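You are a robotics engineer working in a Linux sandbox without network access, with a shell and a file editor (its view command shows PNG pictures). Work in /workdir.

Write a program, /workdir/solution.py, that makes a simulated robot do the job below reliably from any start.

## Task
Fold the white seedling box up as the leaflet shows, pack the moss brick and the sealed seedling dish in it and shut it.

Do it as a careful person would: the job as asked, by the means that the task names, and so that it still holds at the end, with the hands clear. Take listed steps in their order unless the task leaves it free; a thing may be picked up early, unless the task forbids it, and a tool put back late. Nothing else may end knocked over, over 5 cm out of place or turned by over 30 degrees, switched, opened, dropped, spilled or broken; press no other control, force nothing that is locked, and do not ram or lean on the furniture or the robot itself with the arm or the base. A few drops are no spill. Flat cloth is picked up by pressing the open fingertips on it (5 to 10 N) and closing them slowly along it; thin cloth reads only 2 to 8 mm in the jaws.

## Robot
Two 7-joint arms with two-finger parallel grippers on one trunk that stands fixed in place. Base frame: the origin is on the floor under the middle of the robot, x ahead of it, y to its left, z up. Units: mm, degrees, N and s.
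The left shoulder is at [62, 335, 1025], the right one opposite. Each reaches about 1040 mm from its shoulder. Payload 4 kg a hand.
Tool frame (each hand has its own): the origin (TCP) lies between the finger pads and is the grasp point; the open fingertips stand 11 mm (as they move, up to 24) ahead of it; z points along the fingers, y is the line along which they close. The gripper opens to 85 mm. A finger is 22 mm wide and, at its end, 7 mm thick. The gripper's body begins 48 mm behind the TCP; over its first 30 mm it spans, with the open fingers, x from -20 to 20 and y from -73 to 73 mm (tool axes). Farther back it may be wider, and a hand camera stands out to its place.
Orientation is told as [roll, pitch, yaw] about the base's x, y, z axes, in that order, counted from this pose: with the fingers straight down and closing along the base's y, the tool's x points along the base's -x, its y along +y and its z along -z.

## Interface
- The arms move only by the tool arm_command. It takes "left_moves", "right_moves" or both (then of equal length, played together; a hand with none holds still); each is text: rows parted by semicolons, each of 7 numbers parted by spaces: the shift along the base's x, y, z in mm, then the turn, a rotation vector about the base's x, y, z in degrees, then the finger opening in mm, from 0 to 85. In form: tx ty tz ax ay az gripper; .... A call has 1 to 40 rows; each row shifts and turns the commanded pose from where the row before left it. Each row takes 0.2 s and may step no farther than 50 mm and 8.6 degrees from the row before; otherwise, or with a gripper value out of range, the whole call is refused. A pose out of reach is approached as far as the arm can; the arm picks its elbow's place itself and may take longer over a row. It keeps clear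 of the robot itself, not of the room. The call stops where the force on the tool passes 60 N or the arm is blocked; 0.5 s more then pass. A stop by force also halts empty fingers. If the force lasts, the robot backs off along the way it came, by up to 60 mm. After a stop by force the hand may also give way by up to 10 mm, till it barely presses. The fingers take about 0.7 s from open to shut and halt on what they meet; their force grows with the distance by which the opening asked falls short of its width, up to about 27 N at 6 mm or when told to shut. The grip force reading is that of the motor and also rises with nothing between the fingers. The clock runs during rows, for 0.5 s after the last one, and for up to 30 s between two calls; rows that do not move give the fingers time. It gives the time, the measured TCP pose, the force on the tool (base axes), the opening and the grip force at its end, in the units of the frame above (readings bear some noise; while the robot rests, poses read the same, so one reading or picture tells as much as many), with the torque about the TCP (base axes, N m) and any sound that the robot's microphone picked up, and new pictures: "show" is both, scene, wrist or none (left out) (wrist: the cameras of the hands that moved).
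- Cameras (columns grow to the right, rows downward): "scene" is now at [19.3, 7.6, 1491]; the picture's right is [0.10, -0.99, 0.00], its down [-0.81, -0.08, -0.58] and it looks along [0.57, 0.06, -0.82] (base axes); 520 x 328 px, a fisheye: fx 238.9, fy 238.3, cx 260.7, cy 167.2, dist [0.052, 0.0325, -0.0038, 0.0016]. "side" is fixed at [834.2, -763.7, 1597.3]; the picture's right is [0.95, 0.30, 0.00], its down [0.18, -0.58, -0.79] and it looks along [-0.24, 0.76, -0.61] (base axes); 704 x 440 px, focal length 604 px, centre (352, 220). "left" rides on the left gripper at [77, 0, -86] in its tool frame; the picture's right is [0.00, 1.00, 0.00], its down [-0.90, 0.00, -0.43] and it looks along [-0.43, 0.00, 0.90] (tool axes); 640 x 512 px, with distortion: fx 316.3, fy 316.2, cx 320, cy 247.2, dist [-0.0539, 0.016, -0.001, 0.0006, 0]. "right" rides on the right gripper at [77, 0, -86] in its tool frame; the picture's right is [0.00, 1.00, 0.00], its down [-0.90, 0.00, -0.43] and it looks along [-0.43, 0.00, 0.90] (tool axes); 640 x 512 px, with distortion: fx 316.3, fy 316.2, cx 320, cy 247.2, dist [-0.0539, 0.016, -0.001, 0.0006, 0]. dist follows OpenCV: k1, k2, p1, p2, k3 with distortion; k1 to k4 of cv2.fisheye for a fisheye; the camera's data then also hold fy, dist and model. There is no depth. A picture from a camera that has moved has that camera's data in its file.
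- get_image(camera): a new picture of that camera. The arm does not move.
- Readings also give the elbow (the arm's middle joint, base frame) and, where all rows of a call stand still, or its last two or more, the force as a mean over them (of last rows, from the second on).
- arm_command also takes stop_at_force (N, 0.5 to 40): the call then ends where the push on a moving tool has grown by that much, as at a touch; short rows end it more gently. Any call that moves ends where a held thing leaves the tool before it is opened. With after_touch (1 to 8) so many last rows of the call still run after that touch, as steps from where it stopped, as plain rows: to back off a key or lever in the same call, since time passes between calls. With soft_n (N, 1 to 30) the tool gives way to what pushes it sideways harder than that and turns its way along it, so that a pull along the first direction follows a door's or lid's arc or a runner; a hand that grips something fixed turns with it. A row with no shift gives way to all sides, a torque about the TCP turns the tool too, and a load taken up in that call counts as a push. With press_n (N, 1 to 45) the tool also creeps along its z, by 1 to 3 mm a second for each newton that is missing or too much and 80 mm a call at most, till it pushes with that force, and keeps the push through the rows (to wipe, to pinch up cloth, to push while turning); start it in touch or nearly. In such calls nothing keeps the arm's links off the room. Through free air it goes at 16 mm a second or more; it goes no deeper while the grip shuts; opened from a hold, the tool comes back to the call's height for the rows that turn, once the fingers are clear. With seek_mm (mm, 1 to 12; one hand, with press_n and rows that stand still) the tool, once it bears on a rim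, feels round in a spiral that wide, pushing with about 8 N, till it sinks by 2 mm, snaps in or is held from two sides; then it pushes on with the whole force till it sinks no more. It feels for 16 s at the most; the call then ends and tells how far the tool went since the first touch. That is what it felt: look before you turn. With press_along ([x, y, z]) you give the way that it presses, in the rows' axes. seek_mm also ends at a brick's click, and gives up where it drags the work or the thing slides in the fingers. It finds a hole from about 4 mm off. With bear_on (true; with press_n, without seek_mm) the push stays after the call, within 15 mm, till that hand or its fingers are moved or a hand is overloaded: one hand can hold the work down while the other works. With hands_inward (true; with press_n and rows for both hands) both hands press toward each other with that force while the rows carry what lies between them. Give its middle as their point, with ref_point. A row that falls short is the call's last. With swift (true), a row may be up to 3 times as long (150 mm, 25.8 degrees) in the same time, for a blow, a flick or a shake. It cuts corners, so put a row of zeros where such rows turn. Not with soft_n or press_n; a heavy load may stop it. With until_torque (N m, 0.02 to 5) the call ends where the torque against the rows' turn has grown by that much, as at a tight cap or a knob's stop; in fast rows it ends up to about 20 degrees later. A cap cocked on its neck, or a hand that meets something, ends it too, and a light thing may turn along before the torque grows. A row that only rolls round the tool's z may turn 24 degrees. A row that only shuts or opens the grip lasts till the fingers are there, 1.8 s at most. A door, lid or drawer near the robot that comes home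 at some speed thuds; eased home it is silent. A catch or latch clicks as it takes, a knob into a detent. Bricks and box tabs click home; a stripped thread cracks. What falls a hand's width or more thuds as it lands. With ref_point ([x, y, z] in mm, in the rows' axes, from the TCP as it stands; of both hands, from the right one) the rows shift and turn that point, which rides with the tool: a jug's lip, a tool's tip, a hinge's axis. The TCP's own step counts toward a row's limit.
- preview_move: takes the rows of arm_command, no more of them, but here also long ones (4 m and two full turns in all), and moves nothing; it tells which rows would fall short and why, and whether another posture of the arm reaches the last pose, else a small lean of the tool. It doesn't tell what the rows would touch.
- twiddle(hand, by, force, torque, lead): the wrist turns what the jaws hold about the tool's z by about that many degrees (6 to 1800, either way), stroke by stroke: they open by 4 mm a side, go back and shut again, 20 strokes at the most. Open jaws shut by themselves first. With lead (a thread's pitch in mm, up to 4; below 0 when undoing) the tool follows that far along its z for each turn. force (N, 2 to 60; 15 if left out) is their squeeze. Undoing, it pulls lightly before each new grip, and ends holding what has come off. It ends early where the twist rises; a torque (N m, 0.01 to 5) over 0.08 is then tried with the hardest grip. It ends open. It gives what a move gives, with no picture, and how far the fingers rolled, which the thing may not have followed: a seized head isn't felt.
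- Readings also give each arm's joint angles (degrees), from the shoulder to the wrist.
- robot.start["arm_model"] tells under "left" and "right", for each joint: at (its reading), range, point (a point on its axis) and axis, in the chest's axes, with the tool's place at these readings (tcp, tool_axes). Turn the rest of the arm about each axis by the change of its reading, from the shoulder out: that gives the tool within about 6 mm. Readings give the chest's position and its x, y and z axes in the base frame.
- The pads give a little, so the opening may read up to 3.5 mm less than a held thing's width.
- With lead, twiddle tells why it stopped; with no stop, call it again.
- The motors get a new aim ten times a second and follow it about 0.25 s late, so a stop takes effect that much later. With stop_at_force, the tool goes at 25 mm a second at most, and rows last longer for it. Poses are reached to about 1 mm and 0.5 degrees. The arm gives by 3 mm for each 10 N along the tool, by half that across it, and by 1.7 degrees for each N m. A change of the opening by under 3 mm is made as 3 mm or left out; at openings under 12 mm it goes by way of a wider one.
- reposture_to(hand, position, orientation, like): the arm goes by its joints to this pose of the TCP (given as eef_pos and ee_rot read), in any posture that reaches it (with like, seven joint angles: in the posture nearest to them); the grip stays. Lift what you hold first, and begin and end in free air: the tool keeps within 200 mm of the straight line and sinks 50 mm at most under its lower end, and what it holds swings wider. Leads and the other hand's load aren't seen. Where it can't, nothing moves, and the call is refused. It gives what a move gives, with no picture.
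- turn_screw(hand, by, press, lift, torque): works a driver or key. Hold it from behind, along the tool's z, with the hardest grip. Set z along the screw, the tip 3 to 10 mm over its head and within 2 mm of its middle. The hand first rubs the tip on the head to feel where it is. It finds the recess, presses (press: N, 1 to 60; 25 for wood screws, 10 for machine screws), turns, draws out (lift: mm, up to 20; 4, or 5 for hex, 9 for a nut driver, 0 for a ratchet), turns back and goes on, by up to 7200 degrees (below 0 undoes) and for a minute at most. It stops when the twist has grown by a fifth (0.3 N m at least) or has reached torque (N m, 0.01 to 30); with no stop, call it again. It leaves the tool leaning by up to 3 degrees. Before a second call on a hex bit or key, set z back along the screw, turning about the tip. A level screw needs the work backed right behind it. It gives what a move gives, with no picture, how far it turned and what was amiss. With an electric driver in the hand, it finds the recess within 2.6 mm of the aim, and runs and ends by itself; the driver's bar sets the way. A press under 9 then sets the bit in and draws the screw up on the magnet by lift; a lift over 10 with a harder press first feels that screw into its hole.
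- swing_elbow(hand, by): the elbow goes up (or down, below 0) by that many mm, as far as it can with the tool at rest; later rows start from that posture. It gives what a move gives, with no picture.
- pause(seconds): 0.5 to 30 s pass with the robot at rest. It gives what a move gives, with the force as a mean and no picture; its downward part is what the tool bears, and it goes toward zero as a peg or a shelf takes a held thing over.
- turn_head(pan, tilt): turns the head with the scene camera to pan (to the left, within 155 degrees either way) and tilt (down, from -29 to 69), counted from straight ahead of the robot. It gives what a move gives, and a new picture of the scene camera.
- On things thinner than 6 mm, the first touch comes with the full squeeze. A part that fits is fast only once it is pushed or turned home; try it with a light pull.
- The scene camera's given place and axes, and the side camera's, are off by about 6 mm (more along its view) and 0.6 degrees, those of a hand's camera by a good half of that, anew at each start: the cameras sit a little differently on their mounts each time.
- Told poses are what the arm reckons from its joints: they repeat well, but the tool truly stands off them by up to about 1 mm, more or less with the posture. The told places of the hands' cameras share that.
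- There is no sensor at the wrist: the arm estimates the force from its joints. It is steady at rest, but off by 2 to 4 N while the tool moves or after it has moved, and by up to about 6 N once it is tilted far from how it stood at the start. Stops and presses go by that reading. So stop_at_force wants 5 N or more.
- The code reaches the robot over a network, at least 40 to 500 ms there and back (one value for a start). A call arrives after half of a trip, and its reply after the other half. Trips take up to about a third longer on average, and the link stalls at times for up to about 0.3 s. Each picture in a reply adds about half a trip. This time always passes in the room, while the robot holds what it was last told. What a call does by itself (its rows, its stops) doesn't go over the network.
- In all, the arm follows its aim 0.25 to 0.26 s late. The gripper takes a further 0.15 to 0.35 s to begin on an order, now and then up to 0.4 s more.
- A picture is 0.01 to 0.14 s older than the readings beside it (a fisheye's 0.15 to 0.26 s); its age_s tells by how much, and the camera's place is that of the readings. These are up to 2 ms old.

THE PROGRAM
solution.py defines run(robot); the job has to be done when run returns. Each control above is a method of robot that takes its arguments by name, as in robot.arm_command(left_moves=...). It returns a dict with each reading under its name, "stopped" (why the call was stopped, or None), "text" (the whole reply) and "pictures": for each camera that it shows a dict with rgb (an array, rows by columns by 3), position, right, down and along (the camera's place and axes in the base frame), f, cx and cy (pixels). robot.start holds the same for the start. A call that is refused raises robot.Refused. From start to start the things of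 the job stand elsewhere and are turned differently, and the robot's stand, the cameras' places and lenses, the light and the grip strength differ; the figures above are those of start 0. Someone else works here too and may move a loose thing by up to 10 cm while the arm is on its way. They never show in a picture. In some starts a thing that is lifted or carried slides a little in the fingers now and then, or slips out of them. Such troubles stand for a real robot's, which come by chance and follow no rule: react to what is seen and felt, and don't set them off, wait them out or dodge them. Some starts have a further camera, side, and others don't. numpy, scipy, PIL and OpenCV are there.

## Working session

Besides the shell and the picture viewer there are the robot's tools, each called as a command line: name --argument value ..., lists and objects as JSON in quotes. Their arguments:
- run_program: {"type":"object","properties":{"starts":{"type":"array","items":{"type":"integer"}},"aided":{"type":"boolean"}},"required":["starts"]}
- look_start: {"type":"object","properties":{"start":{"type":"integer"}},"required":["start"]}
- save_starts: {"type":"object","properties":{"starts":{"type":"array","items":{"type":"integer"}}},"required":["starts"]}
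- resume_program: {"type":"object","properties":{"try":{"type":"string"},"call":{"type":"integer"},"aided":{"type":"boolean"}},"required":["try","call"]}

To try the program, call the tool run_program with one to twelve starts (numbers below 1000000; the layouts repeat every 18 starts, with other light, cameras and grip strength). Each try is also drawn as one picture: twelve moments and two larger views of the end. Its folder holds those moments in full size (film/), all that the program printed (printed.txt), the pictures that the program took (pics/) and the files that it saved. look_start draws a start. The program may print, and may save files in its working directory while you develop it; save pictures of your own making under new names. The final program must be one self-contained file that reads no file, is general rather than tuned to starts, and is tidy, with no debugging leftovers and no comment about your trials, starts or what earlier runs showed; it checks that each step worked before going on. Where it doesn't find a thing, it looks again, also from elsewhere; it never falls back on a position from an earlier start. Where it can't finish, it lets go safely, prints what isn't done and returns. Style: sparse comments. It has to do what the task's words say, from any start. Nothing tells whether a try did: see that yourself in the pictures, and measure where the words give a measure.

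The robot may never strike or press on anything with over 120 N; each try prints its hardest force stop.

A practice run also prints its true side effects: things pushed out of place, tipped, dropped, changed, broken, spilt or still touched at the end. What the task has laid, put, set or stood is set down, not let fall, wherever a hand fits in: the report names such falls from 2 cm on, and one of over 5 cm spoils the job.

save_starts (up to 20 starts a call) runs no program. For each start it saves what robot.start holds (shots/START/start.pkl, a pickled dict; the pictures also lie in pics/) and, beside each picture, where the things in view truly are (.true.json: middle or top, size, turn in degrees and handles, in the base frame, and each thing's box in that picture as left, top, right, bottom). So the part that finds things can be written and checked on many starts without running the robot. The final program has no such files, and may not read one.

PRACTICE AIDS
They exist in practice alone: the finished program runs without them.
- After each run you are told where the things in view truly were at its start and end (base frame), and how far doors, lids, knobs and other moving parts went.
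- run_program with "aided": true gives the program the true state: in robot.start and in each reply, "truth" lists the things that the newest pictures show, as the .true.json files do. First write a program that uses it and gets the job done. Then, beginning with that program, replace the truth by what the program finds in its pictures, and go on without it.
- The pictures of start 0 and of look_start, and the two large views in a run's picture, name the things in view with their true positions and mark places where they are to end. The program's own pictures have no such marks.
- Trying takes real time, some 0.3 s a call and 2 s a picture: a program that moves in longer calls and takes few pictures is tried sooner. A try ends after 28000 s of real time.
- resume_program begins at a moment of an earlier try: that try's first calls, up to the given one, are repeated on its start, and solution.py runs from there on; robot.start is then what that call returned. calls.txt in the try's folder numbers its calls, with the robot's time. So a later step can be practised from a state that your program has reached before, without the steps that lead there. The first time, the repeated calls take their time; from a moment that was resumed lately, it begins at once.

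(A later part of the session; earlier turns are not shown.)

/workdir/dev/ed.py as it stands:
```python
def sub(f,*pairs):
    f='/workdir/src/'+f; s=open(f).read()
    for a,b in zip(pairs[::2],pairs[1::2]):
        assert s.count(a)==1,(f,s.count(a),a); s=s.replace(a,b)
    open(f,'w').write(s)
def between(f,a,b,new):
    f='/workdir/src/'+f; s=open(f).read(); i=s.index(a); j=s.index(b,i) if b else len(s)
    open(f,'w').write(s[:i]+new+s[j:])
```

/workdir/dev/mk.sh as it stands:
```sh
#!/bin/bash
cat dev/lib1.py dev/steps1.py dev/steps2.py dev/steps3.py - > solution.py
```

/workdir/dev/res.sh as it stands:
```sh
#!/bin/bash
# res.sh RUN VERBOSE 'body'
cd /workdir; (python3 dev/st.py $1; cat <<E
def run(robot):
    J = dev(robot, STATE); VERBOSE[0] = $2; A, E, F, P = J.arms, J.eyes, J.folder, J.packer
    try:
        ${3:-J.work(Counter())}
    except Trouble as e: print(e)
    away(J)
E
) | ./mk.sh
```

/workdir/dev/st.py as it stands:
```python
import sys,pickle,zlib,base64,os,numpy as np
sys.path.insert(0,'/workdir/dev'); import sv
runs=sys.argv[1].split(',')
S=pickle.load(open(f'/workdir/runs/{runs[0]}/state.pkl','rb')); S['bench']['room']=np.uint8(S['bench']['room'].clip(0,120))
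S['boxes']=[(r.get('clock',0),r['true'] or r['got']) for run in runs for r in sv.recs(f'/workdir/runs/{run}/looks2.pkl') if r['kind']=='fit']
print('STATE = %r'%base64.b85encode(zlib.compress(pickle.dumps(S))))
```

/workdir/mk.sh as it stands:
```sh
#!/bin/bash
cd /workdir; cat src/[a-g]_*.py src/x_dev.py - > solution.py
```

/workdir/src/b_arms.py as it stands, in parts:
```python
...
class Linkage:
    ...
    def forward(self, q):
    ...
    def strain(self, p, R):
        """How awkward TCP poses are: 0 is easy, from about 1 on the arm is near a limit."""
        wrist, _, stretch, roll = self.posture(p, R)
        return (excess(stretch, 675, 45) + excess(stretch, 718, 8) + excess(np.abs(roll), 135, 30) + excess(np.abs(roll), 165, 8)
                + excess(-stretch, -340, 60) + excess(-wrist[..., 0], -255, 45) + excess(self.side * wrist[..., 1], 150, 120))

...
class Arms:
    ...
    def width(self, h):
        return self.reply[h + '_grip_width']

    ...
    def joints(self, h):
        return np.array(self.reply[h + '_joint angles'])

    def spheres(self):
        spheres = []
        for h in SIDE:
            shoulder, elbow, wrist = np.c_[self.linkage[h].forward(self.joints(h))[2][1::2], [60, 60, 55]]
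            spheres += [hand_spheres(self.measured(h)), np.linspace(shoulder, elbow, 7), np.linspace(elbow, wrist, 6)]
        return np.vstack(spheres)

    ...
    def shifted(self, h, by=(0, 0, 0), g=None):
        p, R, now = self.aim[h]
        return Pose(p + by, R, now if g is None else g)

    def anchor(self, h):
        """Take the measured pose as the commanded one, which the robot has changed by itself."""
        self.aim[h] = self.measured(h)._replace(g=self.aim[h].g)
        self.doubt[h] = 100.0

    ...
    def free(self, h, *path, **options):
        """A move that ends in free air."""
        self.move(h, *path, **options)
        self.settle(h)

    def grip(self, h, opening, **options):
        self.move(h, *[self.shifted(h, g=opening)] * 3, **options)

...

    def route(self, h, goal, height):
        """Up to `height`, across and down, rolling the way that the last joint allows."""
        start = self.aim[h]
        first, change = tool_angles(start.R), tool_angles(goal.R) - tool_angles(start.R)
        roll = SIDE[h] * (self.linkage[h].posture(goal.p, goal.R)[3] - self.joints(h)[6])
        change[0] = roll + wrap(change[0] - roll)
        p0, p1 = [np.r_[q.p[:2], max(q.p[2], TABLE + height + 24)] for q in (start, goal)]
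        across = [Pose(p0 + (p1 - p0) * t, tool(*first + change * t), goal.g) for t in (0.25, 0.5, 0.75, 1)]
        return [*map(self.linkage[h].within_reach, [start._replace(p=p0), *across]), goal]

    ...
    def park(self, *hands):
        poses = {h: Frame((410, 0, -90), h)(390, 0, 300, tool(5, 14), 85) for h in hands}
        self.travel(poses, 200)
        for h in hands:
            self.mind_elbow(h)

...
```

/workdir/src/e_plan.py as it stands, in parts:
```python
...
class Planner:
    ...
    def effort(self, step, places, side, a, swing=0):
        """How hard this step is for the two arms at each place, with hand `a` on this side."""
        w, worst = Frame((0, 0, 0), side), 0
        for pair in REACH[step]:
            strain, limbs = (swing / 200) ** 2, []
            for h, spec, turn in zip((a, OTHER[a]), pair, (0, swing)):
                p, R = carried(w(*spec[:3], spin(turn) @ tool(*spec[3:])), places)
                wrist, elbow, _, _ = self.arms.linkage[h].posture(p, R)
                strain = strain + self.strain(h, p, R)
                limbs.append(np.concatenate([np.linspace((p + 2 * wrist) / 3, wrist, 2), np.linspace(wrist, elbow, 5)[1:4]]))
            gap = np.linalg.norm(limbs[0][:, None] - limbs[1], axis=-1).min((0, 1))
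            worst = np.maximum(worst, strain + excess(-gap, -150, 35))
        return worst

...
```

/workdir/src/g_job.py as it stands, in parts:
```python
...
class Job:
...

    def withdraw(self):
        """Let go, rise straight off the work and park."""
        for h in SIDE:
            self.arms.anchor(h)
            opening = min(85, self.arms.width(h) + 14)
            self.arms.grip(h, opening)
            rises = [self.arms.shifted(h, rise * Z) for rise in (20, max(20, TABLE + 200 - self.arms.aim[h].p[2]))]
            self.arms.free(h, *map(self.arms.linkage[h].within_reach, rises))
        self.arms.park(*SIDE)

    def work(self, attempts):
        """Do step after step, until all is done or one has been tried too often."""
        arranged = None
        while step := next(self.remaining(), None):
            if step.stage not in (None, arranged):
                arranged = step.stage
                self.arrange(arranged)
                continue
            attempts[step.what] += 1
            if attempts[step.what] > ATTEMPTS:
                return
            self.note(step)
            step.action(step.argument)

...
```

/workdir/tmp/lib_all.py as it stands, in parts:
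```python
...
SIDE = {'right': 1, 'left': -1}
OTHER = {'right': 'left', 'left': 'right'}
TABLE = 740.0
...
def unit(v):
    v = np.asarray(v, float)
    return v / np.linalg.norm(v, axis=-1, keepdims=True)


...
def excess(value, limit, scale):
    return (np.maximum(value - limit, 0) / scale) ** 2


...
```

run_program --starts '[41,52,48,51,57]' --aided true

```text
start 41: the program ran to its end; ended at 706 s after 318 calls; force stops 0; side effects: none; picture: runs/155_start41/film.png
truly, at the start (base frame, mm): white seedling box middle [435.0, -34.0, 741.0], turned -76.0 degrees; moss brick middle [709.0, -110.0, 748.0], turned -62.0 degrees; white seedling box inside top [436.0, -34.0, 743.0], turned -76.0 degrees; sealed seedling dish middle [599.0, -234.0, 748.0], turned -164.0 degrees; white seedling box left back ear middle [493.0, 90.0, 741.0], turned to 0.0 degrees (shut 90.0, open 0.0); white seedling box left side middle [409.0, 70.0, 741.0], turned to 0.0 degrees (shut 90.0, open 0.0); white seedling box left lid wing middle [578.0, 102.0, 741.0], turned to 0.0 degrees (shut 90.0, open 0.0); white seedling box left front ear middle [322.0, 48.0, 741.0], turned to -0.0 degrees (shut 90.0, open 0.0); white seedling box back wall middle [519.0, -13.0, 741.0], turned to -0.0 degrees (shut 90.0, open 0.0); white seedling box right front ear middle [374.0, -159.0, 741.0], turned to -0.0 degrees (shut 90.0, open 0.0); white seedling box right side middle [460.0, -138.0, 741.0], turned to 0.0 degrees (shut 90.0, open 0.0); white seedling box lid middle [599.0, 7.0, 741.0], turned to -0.0 degrees (shut 90.0, open 0.0); white seedling box front wall middle [350.0, -55.0, 741.0], turned to -0.0 degrees (shut 90.0, open 0.0); white seedling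 box right back ear middle [544.0, -117.0, 741.0], turned to 0.0 degrees (shut 90.0, open 0.0); white seedling box wall top middle [327.0, -61.0, 741.0], turned to -0.0 degrees (shut 90.0, open 0.0); red vent plug middle [693.0, -276.0, 750.0], turned 135.0 degrees
truly, at the end (base frame, mm): white seedling box middle [439.0, -103.0, 741.0], turned -40.0 degrees; moss brick middle [418.0, -85.0, 751.0], turned 139.0 degrees; white seedling box inside top [440.0, -102.0, 743.0], turned -40.0 degrees; sealed seedling dish middle [469.0, -126.0, 751.0], turned -141.0 degrees; white seedling box right front ear middle [444.0, -190.0, 762.0], turned to 89.5 degrees (shut 90.0, open 0.0); white seedling box wall top middle [398.0, -151.0, 782.0], turned to 91.8 degrees (shut 90.0, open 0.0); white seedling box front wall middle [396.0, -154.0, 762.0], turned to 89.3 degrees (shut 90.0, open 0.0); white seedling box inner wall middle [400.0, -149.0, 762.0], turned to 87.3 degrees (shut 90.0, open 0.0); white seedling box lid flap middle [403.0, -145.0, 765.0], turned to 85.6 degrees (shut 90.0, open 0.0); white seedling box right side middle [505.0, -158.0, 762.0], turned to 90.4 degrees (shut 90.0, open 0.0); white seedling box right lid wing middle [503.0, -151.0, 767.0], turned to 98.3 degrees (shut 90.0, open 0.0); white seedling box lid middle [443.0, -97.0, 782.0], turned to 93.6 degrees (shut 90.0, open 0.0); white seedling box left front ear middle [352.0, -112.0, 761.0], turned to 89.5 degrees (shut 90.0, open 0.0); red vent plug middle [693.0, -276.0, 750.0], turned 135.0 degrees; white seedling box right back ear middle [528.0, -95.0, 762.0], turned to 89.3 degrees (shut 90.0, open 0.0); white seedling box left lid wing middle [381.0, -48.0, 767.0], turned to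 98.5 degrees (shut 90.0, open 0.0)
truly, parts that move: white seedling box left back ear turns from 90 (shut) to 0 (open) degrees: 0 at the start, -78.1 to 115 on the way, 89.4 at the end; white seedling box left side turns from 90 (shut) to 0 (open) degrees: 0 at the start, 0 to 160.4 on the way, 91.1 at the end; white seedling box left lid wing turns from 90 (shut) to 0 (open) degrees: 0 at the start, 0 to 172 on the way, 98.5 at the end; white seedling box left front ear turns from 90 (shut) to 0 (open) degrees: -0 at the start, -78.1 to 109 on the way, 89.5 at the end; white seedling box back wall turns from 90 (shut) to 0 (open) degrees: -0 at the start, -0.4 to 90.6 on the way, 87 at the end; white seedling box right front ear turns from 90 (shut) to 0 (open) degrees: -0 at the start, -78.8 to 108.5 on the way, 89.5 at the end; white seedling box right side turns from 90 (shut) to 0 (open) degrees: 0 at the start, 0 to 160.6 on the way, 90.4 at the end; white seedling box lid turns from 90 (shut) to 0 (open) degrees: -0 at the start, -0.1 to 93.6 on the way, 93.6 at the end
survey [434.5 -34.9 -75.9] [-0.5 -0.9  0.1] [-7. -2.] [-1.  2.]
  26 @429,-15,-76 
26 fold_side r
  42 rbe -44 rfe -44 rs 95
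52 fold_side l
  69 @511,-28,-40 lbe -44 lfe -44 ls 95 rs 92
69 fold_ears r
  86 @514,-31,-40 rbe 86 rfe 86
86 fold_ears l
  103 @515,-29,-40 lbe 87 lfe 87 ls 92
103 raise_front r
  121 FRO 36 INN 28
121 roll_front r
  STOP 131 stopped in row 25 (right hand): the held thing left the tool; the commanded pose is now th
  !! 141 heard: click, click
  151 @514,-33,-40 FRO 89 INN 86 lfe 90 rfe 90 TOP 93
  161  | ERR the box is not as expected
Setback: the box is not as expected
  176 @452,-130,-35 
176 raise_back r
  190 BAC 35
190 fold_wing r
  206 @453,-132,-35 rw 99
206 fold_wing l
  222 lw 99
222 fold_flap r
  238 FLA 45
238 set_tray_down r
254 pack 
   right 120.0 -40.14589099041754 10
   257 moss brick [ 709.5 -109.   118. ] 0.86 off [0.5 1. ] 0 z 8
   270 moss brick [420.7 -81.3 138. ] 0.63 off [-0.3 -0.3] -1 z 11
270 pack 
   right 300.0 -40.237193870517785 0
   273 seedling dish [ 598. -234.    0.] 0.56 off [-1.  0.] -16 z 8
   286 seedling dish [ 470.2 -122.7    0. ] 0.28 off [-1.8  0.3] -39 z 11
286 shut_lid r
  312 @439,-103,-40 BAC 87 FLA 86 lbe 89 LID 94 rbe 89
The box is folded, packed and shut.

start 52: the program ran to its end; ended at 963 s after 410 calls; force stops 0; side effects: none; picture: runs/155_start52/film.png
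truly, at the start (base frame, mm): white seedling box middle [383.0, -232.0, 741.0], turned -115.0 degrees; moss brick middle [332.0, -479.0, 748.0], turned 49.0 degrees; white seedling box inside top [384.0, -232.0, 743.0], turned -115.0 degrees; sealed seedling dish middle [600.0, -475.0, 748.0], turned 46.0 degrees; clear dome middle [505.0, -640.0, 790.0], turned -90.0 degrees; red vent plug middle [345.0, -585.0, 750.0], turned 90.0 degrees; red vent plug middle [345.0, -650.0, 750.0], turned 90.0 degrees; white seedling box left front ear middle [347.0, -97.0, 741.0], turned to -0.0 degrees (shut 90.0, open 0.0); black gauge tube middle [375.0, -720.0, 762.0], turned 90.0 degrees; white seedling box left side middle [428.0, -135.0, 741.0], turned to 0.0 degrees (shut 90.0, open 0.0); orange float middle [305.0, -720.0, 773.0], turned 90.0 degrees; white seedling box right back ear middle [416.0, -365.0, 741.0], turned to 0.0 degrees (shut 90.0, open 0.0); white seedling box right lid wing middle [497.0, -393.0, 741.0], turned to 0.0 degrees (shut 90.0, open 0.0); white seedling box front wall middle [304.0, -195.0, 741.0], turned to -0.0 degrees (shut 90.0, open 0.0); white seedling box wall top middle [282.0, -185.0, 741.0], turned to -0.0 degrees (shut 90.0, open 0.0); white seedling box inner wall middle [261.0, -175.0, 741.0], turned to 0.0 degrees (shut 90.0, open 0.0)
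truly, at the end (base frame, mm): white seedling box middle [489.0, -224.0, 741.0], turned -34.0 degrees; moss brick middle [467.0, -205.0, 751.0], turned -34.0 degrees; white seedling box inside top [490.0, -223.0, 743.0], turned -34.0 degrees; sealed seedling dish middle [524.0, -246.0, 751.0], turned 48.0 degrees; white seedling box wall top middle [453.0, -277.0, 782.0], turned to 91.5 degrees (shut 90.0, open 0.0); white seedling box front wall middle [451.0, -279.0, 762.0], turned to 89.3 degrees (shut 90.0, open 0.0); white seedling box right front ear middle [503.0, -311.0, 762.0], turned to 89.5 degrees (shut 90.0, open 0.0); white seedling box lid flap middle [458.0, -270.0, 765.0], turned to 85.6 degrees (shut 90.0, open 0.0); white seedling box inner wall middle [455.0, -273.0, 762.0], turned to 87.5 degrees (shut 90.0, open 0.0); white seedling box left front ear middle [403.0, -242.0, 761.0], turned to 89.5 degrees (shut 90.0, open 0.0); white seedling box lid middle [493.0, -218.0, 782.0], turned to 93.8 degrees (shut 90.0, open 0.0); white seedling box right lid wing middle [557.0, -265.0, 767.0], turned to 98.3 degrees (shut 90.0, open 0.0); white seedling box right side middle [560.0, -273.0, 762.0], turned to 90.1 degrees (shut 90.0, open 0.0); white seedling box left lid wing middle [426.0, -175.0, 767.0], turned to 98.5 degrees (shut 90.0, open 0.0); white seedling box left side middle [418.0, -176.0, 762.0], turned to 91.3 degrees (shut 90.0, open 0.0); red vent plug middle [345.0, -585.0, 750.0], turned 90.0 degrees
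truly, parts that move: white seedling box left front ear turns from 90 (shut) to 0 (open) degrees: -0 at the start, -75.5 to 112.3 on the way, 89.5 at the end; white seedling box left side turns from 90 (shut) to 0 (open) degrees: 0 at the start, 0 to 159.6 on the way, 91.3 at the end; white seedling box right back ear turns from 90 (shut) to 0 (open) degrees: 0 at the start, -74.7 to 112.3 on the way, 89.3 at the end; white seedling box right lid wing turns from 90 (shut) to 0 (open) degrees: 0 at the start, 0 to 172 on the way, 98.3 at the end; white seedling box front wall turns from 90 (shut) to 0 (open) degrees: -0 at the start, -0.2 to 90.8 on the way, 89.3 at the end; white seedling box wall top turns from 90 (shut) to 0 (open) degrees: -0 at the start, -0 to 95.3 on the way, 91.5 at the end; white seedling box inner wall turns from 90 (shut) to 0 (open) degrees: 0 at the start, 0 to 139.4 on the way, 87.5 at the end; white seedling box right side turns from 90 (shut) to 0 (open) degrees: 0 at the start, 0 to 159.4 on the way, 90.1 at the end
survey [ 382.8 -231.3 -115.1] [-0.2  0.7 -0.1] [-2.  3.] [-2.  3.]
18 fold_side l
  34 @383,-231,-115 lbe -42 lfe -42 ls 94
54 fold_side r
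  71 @462,-275,-35 ls 91 rbe -41 rfe -41 rs 94
71 fold_ears r
  88 @466,-281,-35 rbe 87 rfe 87
88 fold_ears l
  105 @465,-279,-36 lbe 87 lfe 87
105 raise_front r
  123 @466,-281,-36 FRO 38 INN 30 rs 92
123 roll_front r
Setback: the front wall is not between the fingers
  STOP 146 stopped in row 3 (left hand): the held thing left the tool; the commanded pose is now the 
  158 @469,-288,-36 FRO 52 INN 78 TOP 14
168 roll_front r
  176  | off [-1.5 -4.1  0.3] | {'INN': (68, 78)}
Setback: the front wall is not between the fingers
  STOP 183 stopped in row 3 (left hand): the held thing left the tool; the commanded pose is now the 
  195 @461,-276,-35 
195 roll_front r
  STOP 205 stopped in row 19 (right hand): the held thing left the tool; the commanded pose is now th
  !! 217 heard: click, click
  226 @464,-283,-34 FRO 89 INN 86 lfe 90 rfe 90 TOP 93
236 raise_back r
  250 @440,-322,-35 BAC 35
250 fold_wing r
  266 @442,-324,-35 rw 98
266 fold_wing l
  282 lw 99
282 fold_flap l
  298 @443,-326,-35 FLA 43
298 set_tray_down r
  315  | off [-2.2  3.4 -0.3]
315 pack 
   right 48.0 -35.26486300953354 10
   318 moss brick [ 334.5 -476.    48. ] 0.76 off [2.5 3. ] -1 z 8
   331 moss brick [ 467.1 -196.8  144. ] 0.57 off [3.1 0.2] -1 z 11
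331 pack 
   right 324.0 -34.88263284160172 0
   334 moss brick [ 467.1 -196.8  144. ] 0.57 off [3.1 0.2] -1 z 11
  339  | off [10.9 -6.1  0.1]
   347 moss brick [ 481.6 -208.   144. ] 0.56 off [2.6 1. ] -1 z 11
347 pack 
   right 320.0 -35.04574822271093 0
   350 seedling dish [ 601.5 -476.     0. ] 0.55 off [ 1.5 -1. ] -46 z 8
   363 seedling dish [ 524.7 -240.6    0. ] 0.77 off [1.7 0.4] -49 z 20
363 pack 
   right 324.0 -35.24261029426043 0
   366 moss brick [ 475.6 -202.   142. ] 0.56 off [3.6 0. ] -1 z 11
  371  | off [ 8.2 -4.3  0.1]
   379 moss brick [ 472.1 -201.5  146. ] 0.56 off [ 3.1 -0.5] 1 z 11
379 shut_lid r
  405 @489,-224,-34 BAC 87 FLA 86 lbe 89 LID 94 rbe 89
The box is folded, packed and shut.

start 48: the program ran to its end; ended at 684 s after 303 calls; force stops 0; side effects: none; picture: runs/155_start48/film.png
truly, at the start (base frame, mm): white seedling box middle [451.0, 204.0, 741.0], turned -21.0 degrees; moss brick middle [694.0, -1.0, 748.0], turned 154.0 degrees; white seedling box inside top [452.0, 206.0, 743.0], turned -21.0 degrees; sealed seedling dish middle [716.0, 113.0, 748.0], turned -140.0 degrees; white seedling box back wall middle [483.0, 285.0, 741.0], turned to -0.0 degrees (shut 90.0, open 0.0); white seedling box left back ear middle [383.0, 323.0, 741.0], turned to 0.0 degrees (shut 90.0, open 0.0); white seedling box lid middle [513.0, 362.0, 741.0], turned to -0.0 degrees (shut 90.0, open 0.0); white seedling box left lid wing middle [423.0, 399.0, 741.0], turned to 0.0 degrees (shut 90.0, open 0.0); white seedling box left side middle [352.0, 243.0, 741.0], turned to 0.0 degrees (shut 90.0, open 0.0); white seedling box right back ear middle [582.0, 246.0, 741.0], turned to 0.0 degrees (shut 90.0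, open 0.0); white seedling box lid flap middle [541.0, 434.0, 741.0], turned to 0.0 degrees (shut 90.0, open 0.0); white seedling box right lid wing middle [604.0, 329.0, 741.0], turned to 0.0 degrees (shut 90.0, open 0.0); white seedling box right side middle [551.0, 165.0, 741.0], turned to 0.0 degrees (shut 90.0, open 0.0); white seedling box front wall middle [420.0, 123.0, 741.0], turned to -0.0 degrees (shut 90.0, open 0.0); white seedling box left front ear middle [319.0, 160.0, 741.0], turned to -0.0 degrees (shut 90.0, open 0.0); white seedling box wall top middle [411.0, 100.0, 741.0], turned to -0.0 degrees (shut 90.0, open 0.0)
truly, at the end (base frame, mm): white seedling box middle [447.0, 289.0, 741.0], turned -55.0 degrees; moss brick middle [431.0, 313.0, 751.0], turned 125.0 degrees; white seedling box inside top [449.0, 289.0, 743.0], turned -55.0 degrees; sealed seedling dish middle [470.0, 260.0, 751.0], turned -135.0 degrees; white seedling box left lid wing middle [405.0, 356.0, 767.0], turned to 98.2 degrees (shut 90.0, open 0.0); white seedling box lid middle [453.0, 293.0, 782.0], turned to 93.2 degrees (shut 90.0, open 0.0); white seedling box left side middle [397.0, 359.0, 762.0], turned to 91.2 degrees (shut 90.0, open 0.0); white seedling box left back ear middle [463.0, 376.0, 761.0], turned to 89.4 degrees (shut 90.0, open 0.0); white seedling box wall top middle [396.0, 252.0, 782.0], turned to 91.9 degrees (shut 90.0, open 0.0); white seedling box left front ear middle [361.0, 301.0, 761.0], turned to 89.5 degrees (shut 90.0, open 0.0); white seedling box back wall middle [502.0, 328.0, 762.0], turned to 87.0 degrees (shut 90.0, open 0.0); white seedling box lid flap middle [402.0, 256.0, 766.0], turned to 86.0 degrees (shut 90.0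, open 0.0); white seedling box inner wall middle [399.0, 254.0, 762.0], turned to 87.2 degrees (shut 90.0, open 0.0); white seedling box front wall middle [393.0, 250.0, 762.0], turned to 89.3 degrees (shut 90.0, open 0.0); white seedling box right back ear middle [536.0, 274.0, 762.0], turned to 89.3 degrees (shut 90.0, open 0.0); white seedling box right lid wing middle [497.0, 226.0, 767.0], turned to 98.5 degrees (shut 90.0, open 0.0)
truly, parts that move: white seedling box back wall turns from 90 (shut) to 0 (open) degrees: -0 at the start, -0.8 to 90.6 on the way, 87 at the end; white seedling box left back ear turns from 90 (shut) to 0 (open) degrees: 0 at the start, -76.2 to 108.6 on the way, 89.4 at the end; white seedling box lid turns from 90 (shut) to 0 (open) degrees: -0 at the start, -0.6 to 93.2 on the way, 93.2 at the end; white seedling box left lid wing turns from 90 (shut) to 0 (open) degrees: 0 at the start, 0 to 172 on the way, 98.2 at the end; white seedling box left side turns from 90 (shut) to 0 (open) degrees: 0 at the start, 0 to 159.9 on the way, 91.2 at the end; white seedling box right back ear turns from 90 (shut) to 0 (open) degrees: 0 at the start, -72.7 to 114.3 on the way, 89.3 at the end; white seedling box lid flap turns from 90 (shut) to 0 (open) degrees: 0 at the start, 0 to 101.8 on the way, 86 at the end; white seedling box right lid wing turns from 90 (shut) to 0 (open) degrees: 0 at the start, 0 to 172 on the way, 98.5 at the end
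survey [450.7 203.7 -21.6] [-0.3 -0.3 -0.6] [-4.  1.] [-6. -1.]
17 fold_side r
  34 @452,207,-21 rbe -39 rfe -39 rs 93
55 fold_side l
  72 @461,246,-140 lbe -42 lfe -42 ls 94 rs 91
72 fold_ears r
  89 rbe 87 rfe 87
89 fold_ears l
  106 @465,250,-139 lbe 86 lfe 86
106 raise_front l
  124 @466,252,-139 FRO 37 INN 27 ls 91 TOP 4
124 roll_front l
  !! 142 heard: click, click
  149 @470,257,-140 FRO 89 INN 86 lfe 90 rfe 90 TOP 93
159 raise_back l
  173 @442,312,-140 BAC 34
173 fold_wing r
  189 rw 99
189 fold_wing l
  205 @444,314,-140 lw 98
205 fold_flap r
  221 FLA 45
221 set_tray_down l
237 pack 
   left 336.0 -55.355127188416546 -10
   240 moss brick [694.5  -1.5 154. ] 0.64 off [ 0.5 -0.5] 0 z 8
   253 moss brick [434.7 313.4 124. ] 0.56 off [ 0.7 -0.6] -1 z 11
253 pack 
   left 300.0 -55.552642634025844 -10
   256 seedling dish [714.5 110.5   0. ] 0.78 off [-1.5 -2.5] -40 z 8
   269 seedling dish [471.2 260.5   0. ] 0.53 off [-0.8 -0.5] -44 z 11
269 shut_lid r
  296 @447,289,-55 BAC 87 FLA 86 lbe 89 LID 93 rbe 89
The box is folded, packed and shut.

start 51: the program ran to its end; ended at 646 s after 293 calls; force stops 0; side effects: none; picture: runs/155_start51/film.png
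truly, at the start (base frame, mm): white seedling box middle [420.0, 136.0, 741.0], turned -107.0 degrees; moss brick middle [512.0, -130.0, 748.0], turned -8.0 degrees; white seedling box inside top [421.0, 135.0, 743.0], turned -107.0 degrees; sealed seedling dish middle [668.0, -118.0, 748.0], turned 83.0 degrees; white seedling box left back ear middle [534.0, 212.0, 741.0], turned to 0.0 degrees (shut 90.0, open 0.0); white seedling box left side middle [452.0, 238.0, 741.0], turned to 0.0 degrees (shut 90.0, open 0.0); white seedling box back wall middle [503.0, 110.0, 741.0], turned to -0.0 degrees (shut 90.0, open 0.0); white seedling box left lid wing middle [613.0, 177.0, 741.0], turned to 0.0 degrees (shut 90.0, open 0.0); red vent plug middle [445.0, -235.0, 750.0], turned 90.0 degrees; white seedling box lid middle [581.0, 85.0, 741.0], turned to -0.0 degrees (shut 90.0, open 0.0); white seedling box left front ear middle [367.0, 264.0, 741.0], turned to -0.0 degrees (shut 90.0, open 0.0); white seedling box front wall middle [336.0, 162.0, 741.0], turned to -0.0 degrees (shut 90.0, open 0.0); red vent plug middle [445.0, -300.0, 750.0], turned 90.0 degrees; clear dome middle [605.0, -290.0, 790.0], turned -90.0 degrees; white seedling box wall top middle [313.0, 169.0, 741.0], turned to -0.0 degrees (shut 90.0, open 0.0); white seedling box right back ear middle [470.0, 8.0, 741.0], turned to 0.0 degrees (shut 90.0, open 0.0)
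truly, at the end (base frame, mm): white seedling box middle [429.0, 88.0, 741.0], turned -48.0 degrees; moss brick middle [410.0, 111.0, 751.0], turned -48.0 degrees; white seedling box inside top [430.0, 89.0, 743.0], turned -48.0 degrees; sealed seedling dish middle [459.0, 59.0, 751.0], turned 96.0 degrees; orange float middle [405.0, -370.0, 773.0], turned 90.0 degrees; black gauge tube middle [475.0, -370.0, 762.0], turned 90.0 degrees; red vent plug middle [445.0, -300.0, 750.0], turned 90.0 degrees; red vent plug middle [445.0, -235.0, 750.0], turned 90.0 degrees; clear dome middle [605.0, -290.0, 790.0], turned -90.0 degrees; green water tray middle [525.0, -540.0, 757.0], turned -90.0 degrees; white seedling box left back ear middle [434.0, 177.0, 761.0], turned to 89.4 degrees (shut 90.0, open 0.0); white seedling box left lid wing middle [379.0, 150.0, 768.0], turned to 97.9 degrees (shut 90.0, open 0.0); white seedling box left side middle [371.0, 152.0, 762.0], turned to 91.4 degrees (shut 90.0, open 0.0); white seedling box back wall middle [479.0, 134.0, 762.0], turned to 86.9 degrees (shut 90.0, open 0.0); white seedling box lid middle [434.0, 93.0, 783.0], turned to 92.9 degrees (shut 90.0, open 0.0); white seedling box left front ear middle [342.0, 90.0, 761.0], turned to 89.5 degrees (shut 90.0, open 0.0)
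truly, parts that move: white seedling box left back ear turns from 90 (shut) to 0 (open) degrees: 0 at the start, -77.5 to 113.8 on the way, 89.4 at the end; white seedling box left side turns from 90 (shut) to 0 (open) degrees: 0 at the start, 0 to 160.3 on the way, 91.4 at the end; white seedling box back wall turns from 90 (shut) to 0 (open) degrees: -0 at the start, -0.4 to 90.6 on the way, 86.9 at the end; white seedling box left lid wing turns from 90 (shut) to 0 (open) degrees: 0 at the start, 0 to 172 on the way, 97.9 at the end; white seedling box lid turns from 90 (shut) to 0 (open) degrees: -0 at the start, -0.1 to 92.9 on the way, 92.9 at the end; white seedling box left front ear turns from 90 (shut) to 0 (open) degrees: -0 at the start, -77.6 to 109.1 on the way, 89.5 at the end; white seedling box front wall turns from 90 (shut) to 0 (open) degrees: -0 at the start, -0.1 to 90.9 on the way, 89.3 at the end; white seedling box wall top turns from 90 (shut) to 0 (open) degrees: -0 at the start, -0 to 94.6 on the way, 91.1 at the end
survey [ 419.3  135.6 -107.3] [-0.7 -0.4 -0.3] [-2.  2.] [-2.  2.]
18 fold_side l
  34 @421,138,-107 lbe -43 lfe -43 ls 94
44 fold_side r
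  60 @511,98,-85 ls 91 rbe -43 rfe -43 rs 94
60 fold_ears r
  77 @512,95,-85 rbe 87 rfe 87
77 fold_ears l
  94 @514,99,-85 lbe 87 lfe 87
94 raise_front r
  112 FRO 36 INN 27 rs 92 TOP 3
112 roll_front r
  !! 135 heard: click, click
  142 @516,98,-85 FRO 89 INN 86 lfe 90 rfe 90 TOP 93
152 raise_back r
  166 @430,89,-75 BAC 35
166 fold_wing r
  182 rw 97
182 fold_wing l
  198 lw 98
198 fold_flap r
  214 FLA 46
214 set_tray_down r
229 pack 
   left 0.0 -50.41422251254562 0
   233 moss brick [ 514.5 -128.   172. ] 0.81 off [2.5 2. ] 0 z 8
  238  | off [ 5.1 -6.   0.1]
   246 moss brick [415.4 113.9 130. ] 0.63 off [ 1.4 -0.1] 1 z 11
246 pack 
   right 120.0 129.92870491330277 0
   249 seedling dish [ 665.5 -116.     0. ] 0.61 off [-2.5  2. ] -83 z 8
   262 seedling dish [457.3  60.2   0. ] 0.60 off [-1.7  0.2] 87 z 11
262 shut_lid r
  288 @429,88,-48 BAC 87 FLA 86 lbe 89 LID 93 rbe 89
The box is folded, packed and shut.

start 57: the program ran to its end; ended at 229 s after 84 calls; force stops 0; side effects: none; picture: runs/155_start57/film.png
truly, at the start (base frame, mm): white seedling box middle [434.0, 136.0, 741.0], turned -75.0 degrees; moss brick middle [615.0, -51.0, 748.0], turned -32.0 degrees; white seedling box inside top [436.0, 136.0, 743.0], turned -75.0 degrees; sealed seedling dish middle [743.0, 52.0, 748.0], turned -26.0 degrees; white seedling box left back ear middle [490.0, 261.0, 741.0], turned to 0.0 degrees (shut 90.0, open 0.0); white seedling box left side middle [406.0, 239.0, 741.0], turned to 0.0 degrees (shut 90.0, open 0.0); white seedling box left lid wing middle [574.0, 274.0, 741.0], turned to 0.0 degrees (shut 90.0, open 0.0); white seedling box back wall middle [518.0, 158.0, 741.0], turned to -0.0 degrees (shut 90.0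, open 0.0); red vent plug middle [693.0, -134.0, 750.0], turned 135.0 degrees; white seedling box lid middle [597.0, 180.0, 741.0], turned to -0.0 degrees (shut 90.0, open 0.0); white seedling box left front ear middle [320.0, 216.0, 741.0], turned to -0.0 degrees (shut 90.0, open 0.0); white seedling box front wall middle [350.0, 113.0, 741.0], turned to -0.0 degrees (shut 90.0, open 0.0); red vent plug middle [739.0, -180.0, 750.0], turned 135.0 degrees; white seedling box right side middle [462.0, 32.0, 741.0], turned to 0.0 degrees (shut 90.0, open 0.0); white seedling box lid flap middle [672.0, 200.0, 741.0], turned to 0.0 degrees (shut 90.0, open 0.0); white seedling box wall top middle [327.0, 107.0, 741.0], turned to -0.0 degrees (shut 90.0, open 0.0)
truly, at the end (base frame, mm): white seedling box middle [490.0, 111.0, 742.0], turned -45.0 degrees; moss brick middle [615.0, -51.0, 748.0], turned -32.0 degrees; white seedling box inside top [491.0, 113.0, 743.0], turned -45.0 degrees; sealed seedling dish middle [743.0, 52.0, 748.0], turned -26.0 degrees; white seedling box right side middle [551.0, 51.0, 762.0], turned to 91.0 degrees (shut 90.0, open 0.0); white seedling box left side middle [430.0, 171.0, 762.0], turned to 94.8 degrees (shut 90.0, open 0.0); white seedling box back wall middle [551.0, 173.0, 742.0], turned to 0.0 degrees (shut 90.0, open 0.0); white seedling box left front ear middle [360.0, 126.0, 763.0], turned to -44.0 degrees (shut 90.0, open 0.0); white seedling box right back ear middle [619.0, 97.0, 762.0], turned to -43.0 degrees (shut 90.0, open 0.0); white seedling box front wall middle [428.0, 50.0, 742.0], turned to 0.2 degrees (shut 90.0, open 0.0); white seedling box right front ear middle [506.0, -20.0, 762.0], turned to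 -43.0 degrees (shut 90.0, open 0.0); white seedling box left back ear middle [475.0, 239.0, 763.0], turned to -44.0 degrees (shut 90.0, open 0.0); white seedling box wall top middle [412.0, 33.0, 742.0], turned to -0.0 degrees (shut 90.0, open 0.0); white seedling box inner wall middle [395.0, 16.0, 742.0], turned to -0.0 degrees (shut 90.0, open 0.0); white seedling box lid middle [609.0, 232.0, 742.0], turned to -0.1 degrees (shut 90.0, open 0.0); white seedling box right lid wing middle [680.0, 165.0, 742.0], turned to -0.0 degrees (shut 90.0, open 0.0)
truly, parts that move: white seedling box left back ear turns from 90 (shut) to 0 (open) degrees: 0 at the start, -78.3 to 0.2 on the way, -44 at the end; white seedling box left side turns from 90 (shut) to 0 (open) degrees: 0 at the start, 0 to 160.5 on the way, 94.8 at the end; white seedling box left lid wing turns from 90 (shut) to 0 (open) degrees: 0 at the start, 0 to 0 on the way, 0 at the end; white seedling box back wall turns from 90 (shut) to 0 (open) degrees: -0 at the start, -0.2 to 0.2 on the way, 0 at the end; white seedling box lid turns from 90 (shut) to 0 (open) degrees: -0 at the start, -0.1 to 0.1 on the way, -0.1 at the end; white seedling box left front ear turns from 90 (shut) to 0 (open) degrees: -0 at the start, -78.3 to 0.2 on the way, -44 at the end; white seedling box front wall turns from 90 (shut) to 0 (open) degrees: -0 at the start, -0 to 0.2 on the way, 0.2 at the end; white seedling box right side turns from 90 (shut) to 0 (open) degrees: 0 at the start, 0 to 160.1 on the way, 91 at the end
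survey [433.6 136.5 -75. ] [-0.4  0.5  0. ] [-1. -1.] [-5.  4.]
18 fold_side r
  34 @434,135,-75 rbe -43 rfe -43 rs 94
54 fold_side l
  71 @490,111,-45 lbe -44 lfe -44 ls 95 rs 91
71 fold_ears r
  !! 72 left hand out of reach, approached as far as the arm can: row 13 (row 13: the arm would meet the other arm; short by 8.0 mm and 5.0 degrees)
  !! 72 right hand out of reach, approached as far as the arm can: row 13 (row 13: the arm would meet the other arm; short by 1.0 mm and 4.0 degrees)
Setback: a pose is out of reach
  !! 74 right hand out of reach, approached as far as the arm can: row 1 (row 1: the arm would meet the other arm; short by 19.0 mm and 0.0 degrees)
Setback: a pose is out of reach
  !! 76 right hand out of reach, approached as far as the arm can: row 1 (row 1: the arm would meet the other arm; short by 20.0 mm and 0.0 degrees)
Setback: a pose is out of reach
  !! 78 right hand out of reach, approached as far as the arm can: row 1 (row 1: the arm would meet the other arm; short by 20.0 mm and 0.0 degrees)
Setback: a pose is out of reach
  !! 80 right hand out of reach, approached as far as the arm can: row 1 (row 1: the arm would meet the other arm; short by 20.0 mm and 0.0 degrees)
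Setback: a pose is out of reach
  !! 82 right hand out of reach, approached as far as the arm can: row 1 (row 1: the arm would meet the other arm; short by 20.0 mm and 0.0 degrees)
Setback: a pose is out of reach
  !! 84 right hand out of reach, approached as far as the arm can: row 1 (row 1: the arm would meet the other arm; short by 20.0 mm and 0.0 degrees)
The hands are not clear: a pose is out of reach
Not done: fold in the right ears, fold in the left ears, raise the front wall, lock the front wall, raise the back wall, fold in the right wing, fold in the left wing, fold in the flap, pack the moss brick, pack the seedling dish, shut the lid
```

```bash
cd /workdir; dev/res.sh 155_start57 1 "
        for s in SIDE: print(s, [(a, sw, round(float(J.planner.effort('sides', E.box.place[None], s, a, sw)[0]), 2)) for a in SIDE for sw in SWINGS['sides']])
        for h in SIDE: q = A.joints(h); print(h, A.measured(h).p, tool_angles(A.measured(h).R), q, A.linkage[h].swivel(q), A.linkage[h].forward(q)[2][3::2])
        A.robot.get_image(camera='scene')"
```

```text
(no output)
```

resume_program --try "runs/155_start57" --call 72 --aided true

```text
start 57: the program ran to its end; ended at 217 s after 3 calls; force stops 0; side effects: none; picture: runs/156_start57/film.png
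truly, at the start (base frame, mm): white seedling box middle [434.0, 136.0, 741.0], turned -75.0 degrees; moss brick middle [615.0, -51.0, 748.0], turned -32.0 degrees; white seedling box inside top [436.0, 136.0, 743.0], turned -75.0 degrees; sealed seedling dish middle [743.0, 52.0, 748.0], turned -26.0 degrees; white seedling box left back ear middle [490.0, 261.0, 741.0], turned to 0.0 degrees (shut 90.0, open 0.0); white seedling box left side middle [406.0, 239.0, 741.0], turned to 0.0 degrees (shut 90.0, open 0.0); white seedling box left lid wing middle [574.0, 274.0, 741.0], turned to 0.0 degrees (shut 90.0, open 0.0); white seedling box back wall middle [518.0, 158.0, 741.0], turned to -0.0 degrees (shut 90.0, open 0.0); red vent plug middle [693.0, -134.0, 750.0], turned 135.0 degrees; white seedling box lid middle [597.0, 180.0, 741.0], turned to -0.0 degrees (shut 90.0, open 0.0); white seedling box left front ear middle [320.0, 216.0, 741.0], turned to -0.0 degrees (shut 90.0, open 0.0); white seedling box front wall middle [350.0, 113.0, 741.0], turned to -0.0 degrees (shut 90.0, open 0.0); red vent plug middle [739.0, -180.0, 750.0], turned 135.0 degrees; white seedling box right side middle [462.0, 32.0, 741.0], turned to 0.0 degrees (shut 90.0, open 0.0); white seedling box lid flap middle [672.0, 200.0, 741.0], turned to 0.0 degrees (shut 90.0, open 0.0); white seedling box wall top middle [327.0, 107.0, 741.0], turned to -0.0 degrees (shut 90.0, open 0.0)
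truly, at the end (base frame, mm): white seedling box middle [490.0, 111.0, 742.0], turned -45.0 degrees; moss brick middle [615.0, -51.0, 748.0], turned -32.0 degrees; white seedling box inside top [491.0, 113.0, 743.0], turned -45.0 degrees; sealed seedling dish middle [743.0, 52.0, 748.0], turned -26.0 degrees; white seedling box left side middle [430.0, 171.0, 762.0], turned to 94.8 degrees (shut 90.0, open 0.0); white seedling box right side middle [551.0, 51.0, 762.0], turned to 91.0 degrees (shut 90.0, open 0.0); white seedling box left front ear middle [360.0, 126.0, 763.0], turned to -44.0 degrees (shut 90.0, open 0.0); white seedling box back wall middle [551.0, 173.0, 742.0], turned to 0.0 degrees (shut 90.0, open 0.0); white seedling box left back ear middle [475.0, 239.0, 763.0], turned to -44.0 degrees (shut 90.0, open 0.0); white seedling box right back ear middle [619.0, 97.0, 762.0], turned to -43.0 degrees (shut 90.0, open 0.0); white seedling box front wall middle [428.0, 50.0, 742.0], turned to 0.2 degrees (shut 90.0, open 0.0); white seedling box right front ear middle [506.0, -20.0, 762.0], turned to -43.0 degrees (shut 90.0, open 0.0); white seedling box wall top middle [412.0, 33.0, 742.0], turned to -0.0 degrees (shut 90.0, open 0.0); white seedling box inner wall middle [395.0, 16.0, 742.0], turned to -0.0 degrees (shut 90.0, open 0.0); white seedling box lid middle [609.0, 232.0, 742.0], turned to -0.1 degrees (shut 90.0, open 0.0); white seedling box right lid wing middle [680.0, 165.0, 742.0], turned to -0.0 degrees (shut 90.0, open 0.0)
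truly, parts that move: white seedling box left back ear turns from 90 (shut) to 0 (open) degrees: 0 at the start, -78.3 to 0.2 on the way, -44 at the end; white seedling box left side turns from 90 (shut) to 0 (open) degrees: 0 at the start, 0 to 160.5 on the way, 94.8 at the end; white seedling box left lid wing turns from 90 (shut) to 0 (open) degrees: 0 at the start, 0 to 0 on the way, 0 at the end; white seedling box back wall turns from 90 (shut) to 0 (open) degrees: -0 at the start, -0.2 to 0.2 on the way, 0 at the end; white seedling box lid turns from 90 (shut) to 0 (open) degrees: -0 at the start, -0.1 to 0.1 on the way, -0.1 at the end; white seedling box left front ear turns from 90 (shut) to 0 (open) degrees: -0 at the start, -78.3 to 0.2 on the way, -44 at the end; white seedling box front wall turns from 90 (shut) to 0 (open) degrees: -0 at the start, -0 to 0.2 on the way, 0.2 at the end; white seedling box right side turns from 90 (shut) to 0 (open) degrees: 0 at the start, 0 to 160.1 on the way, 91 at the end
right [('right', 0, 1.23), ('right', -30, 1.48), ('right', 30, 1.35), ('right', -60, 1.2), ('right', 60, 1.2), ('left', 0, 2.25), ('left', -30, 5.75), ('left', 30, 1.17), ('left', -60, 23.98), ('left', 60, 0.9)]
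left [('right', 0, 6.03), ('right', -30, 6.22), ('right', 30, 6.09), ('right', -60, 6.02), ('right', 60, 7.81), ('left', 0, 1.3), ('left', -30, 1.85), ('left', 30, 1.32), ('left', -60, 19.72), ('left', 60, 2.56)]
right [511.7 102.1 852.9] [ 37.6   3.7 -11.9] [ 12.5  65.7 -66.2  66.4  49.9  70.3 -30.8] 58.99214115513041 [[ 433.7 -256.3 1203.2]
 [ 532.3   38.2 1154.4]]
left [446.  141.1 856.6] [-164.3   -0.7   -2.5] [-14.8  70.  -92.  103.5  70.8  89.8  75.7] 78.4527827220329 [[ 436.8  442.1 1174.7]
 [ 442.4  127.9 1165.6]]
```

```bash
cd /workdir; python3 - <<'E'
import sys; sys.path.insert(0,'dev')
from ed import *
sub('e_plan.py', """            strain, limbs = (swing / 200) ** 2, []
""", """            strain, limbs, crossing = (swing / 200) ** 2, [], 0
""", """                strain = strain + self.strain(h, p, R)
""", """                strain, crossing = strain + self.strain(h, p, R), crossing + SIDE[h] * wrist[:, 1]
""", "worst = np.maximum(worst, strain + excess(-gap, -150, 35))", "worst = np.maximum(worst, strain + excess(-gap, -150, 35) + excess(crossing, 50, 100))")
s=open('src/g_job.py').read()
i=s.index("    def withdraw(self):"); j=s.index("    def work(")
s=s[:i]+'''    def withdraw(self):
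        """Let go, rise straight off the work and park."""
        arms = self.arms
        for h in SIDE:
            arms.anchor(h)
            arms.grip(h, min(85, arms.width(h) + 14))
            try:
                arms.rise(h)
            except Trouble:  # the other arm may be in the way
                apart = unit((arms.wrist(h) - arms.wrist(OTHER[h])) * [1, 1, 0])
                arms.free(h, arms.shifted(h, 40 * apart))
                arms.rise(h)
        arms.park(*SIDE)

'''+s[j:]
open('src/g_job.py','w').write(s)
sub('b_arms.py', """    def spheres(self):""", """    def wrist(self, h):
        return self.linkage[h].forward(self.joints(h))[2][5]

    def spheres(self):""", """    def route(self, h, goal, height):""", """    def rise(self, h):
        path = [self.shifted(h, by * Z) for by in (20, max(20, TABLE + 200 - self.aim[h].p[2]))]
        self.free(h, *map(self.linkage[h].within_reach, path))

    def route(self, h, goal, height):""")
E
dev/res.sh 155_start57 0 "J.withdraw(); E.relocate(); F.fold_ears('right')"
```

```text
(no output)
```

resume_program --try "runs/155_start57" --call 72 --aided true

```text
start 57: the program ran to its end; ended at 228 s after 9 calls; force stops 0; side effects: none; picture: runs/157_start57/film.png
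truly, at the start (base frame, mm): white seedling box middle [434.0, 136.0, 741.0], turned -75.0 degrees; moss brick middle [615.0, -51.0, 748.0], turned -32.0 degrees; white seedling box inside top [436.0, 136.0, 743.0], turned -75.0 degrees; sealed seedling dish middle [743.0, 52.0, 748.0], turned -26.0 degrees; white seedling box left back ear middle [490.0, 261.0, 741.0], turned to 0.0 degrees (shut 90.0, open 0.0); white seedling box left side middle [406.0, 239.0, 741.0], turned to 0.0 degrees (shut 90.0, open 0.0); white seedling box left lid wing middle [574.0, 274.0, 741.0], turned to 0.0 degrees (shut 90.0, open 0.0); white seedling box back wall middle [518.0, 158.0, 741.0], turned to -0.0 degrees (shut 90.0, open 0.0); red vent plug middle [693.0, -134.0, 750.0], turned 135.0 degrees; white seedling box lid middle [597.0, 180.0, 741.0], turned to -0.0 degrees (shut 90.0, open 0.0); white seedling box left front ear middle [320.0, 216.0, 741.0], turned to -0.0 degrees (shut 90.0, open 0.0); white seedling box front wall middle [350.0, 113.0, 741.0], turned to -0.0 degrees (shut 90.0, open 0.0); red vent plug middle [739.0, -180.0, 750.0], turned 135.0 degrees; white seedling box right side middle [462.0, 32.0, 741.0], turned to 0.0 degrees (shut 90.0, open 0.0); white seedling box lid flap middle [672.0, 200.0, 741.0], turned to 0.0 degrees (shut 90.0, open 0.0); white seedling box wall top middle [327.0, 107.0, 741.0], turned to -0.0 degrees (shut 90.0, open 0.0)
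truly, at the end (base frame, mm): white seedling box middle [490.0, 111.0, 742.0], turned -45.0 degrees; moss brick middle [615.0, -51.0, 748.0], turned -32.0 degrees; white seedling box inside top [491.0, 113.0, 743.0], turned -45.0 degrees; sealed seedling dish middle [743.0, 52.0, 748.0], turned -26.0 degrees; white seedling box left side middle [430.0, 171.0, 762.0], turned to 94.8 degrees (shut 90.0, open 0.0); white seedling box right side middle [551.0, 51.0, 762.0], turned to 91.0 degrees (shut 90.0, open 0.0); white seedling box left front ear middle [360.0, 126.0, 763.0], turned to -44.0 degrees (shut 90.0, open 0.0); white seedling box left back ear middle [475.0, 239.0, 763.0], turned to -44.0 degrees (shut 90.0, open 0.0); white seedling box right back ear middle [619.0, 97.0, 762.0], turned to -43.0 degrees (shut 90.0, open 0.0); white seedling box right front ear middle [506.0, -20.0, 762.0], turned to -43.0 degrees (shut 90.0, open 0.0); white seedling box front wall middle [428.0, 50.0, 742.0], turned to 0.2 degrees (shut 90.0, open 0.0); white seedling box back wall middle [551.0, 173.0, 742.0], turned to 0.0 degrees (shut 90.0, open 0.0); white seedling box wall top middle [412.0, 33.0, 742.0], turned to -0.0 degrees (shut 90.0, open 0.0); white seedling box inner wall middle [395.0, 16.0, 742.0], turned to -0.0 degrees (shut 90.0, open 0.0); white seedling box left lid wing middle [542.0, 302.0, 742.0], turned to 0.0 degrees (shut 90.0, open 0.0); white seedling box lid middle [609.0, 232.0, 742.0], turned to -0.1 degrees (shut 90.0, open 0.0)
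truly, parts that move: white seedling box left back ear turns from 90 (shut) to 0 (open) degrees: 0 at the start, -44 to 0 on the way, -44 at the end; white seedling box left side turns from 90 (shut) to 0 (open) degrees: 0 at the start, 0 to 94.8 on the way, 94.8 at the end; white seedling box left lid wing turns from 90 (shut) to 0 (open) degrees: 0 at the start, 0 to 0 on the way, 0 at the end; white seedling box back wall turns from 90 (shut) to 0 (open) degrees: -0 at the start, -0 to -0 on the way, 0 at the end; white seedling box lid turns from 90 (shut) to 0 (open) degrees: -0 at the start, -0.1 to -0 on the way, -0.1 at the end; white seedling box left front ear turns from 90 (shut) to 0 (open) degrees: -0 at the start, -44 to -0 on the way, -44 at the end; white seedling box front wall turns from 90 (shut) to 0 (open) degrees: -0 at the start, -0 to 0.2 on the way, 0.2 at the end; white seedling box right side turns from 90 (shut) to 0 (open) degrees: 0 at the start, 0 to 91 on the way, 91 at the end
  !! 3 right hand out of reach, approached as far as the arm can: row 1 (row 1: the arm would meet the other arm; short by 19.0 mm and 0.0 degrees)
  STOP 8 stopped in row 7 (right hand): the arm was blocked (hand on the other arm); the commanded 
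stopped in row 7 (right hand): the arm was blocked (hand on the other arm); the commanded pose is now the measured one
```

```bash
cd /workdir; dev/res.sh 155_start52 2 "F.roll_front('right')"
```

```text
(no output)
```

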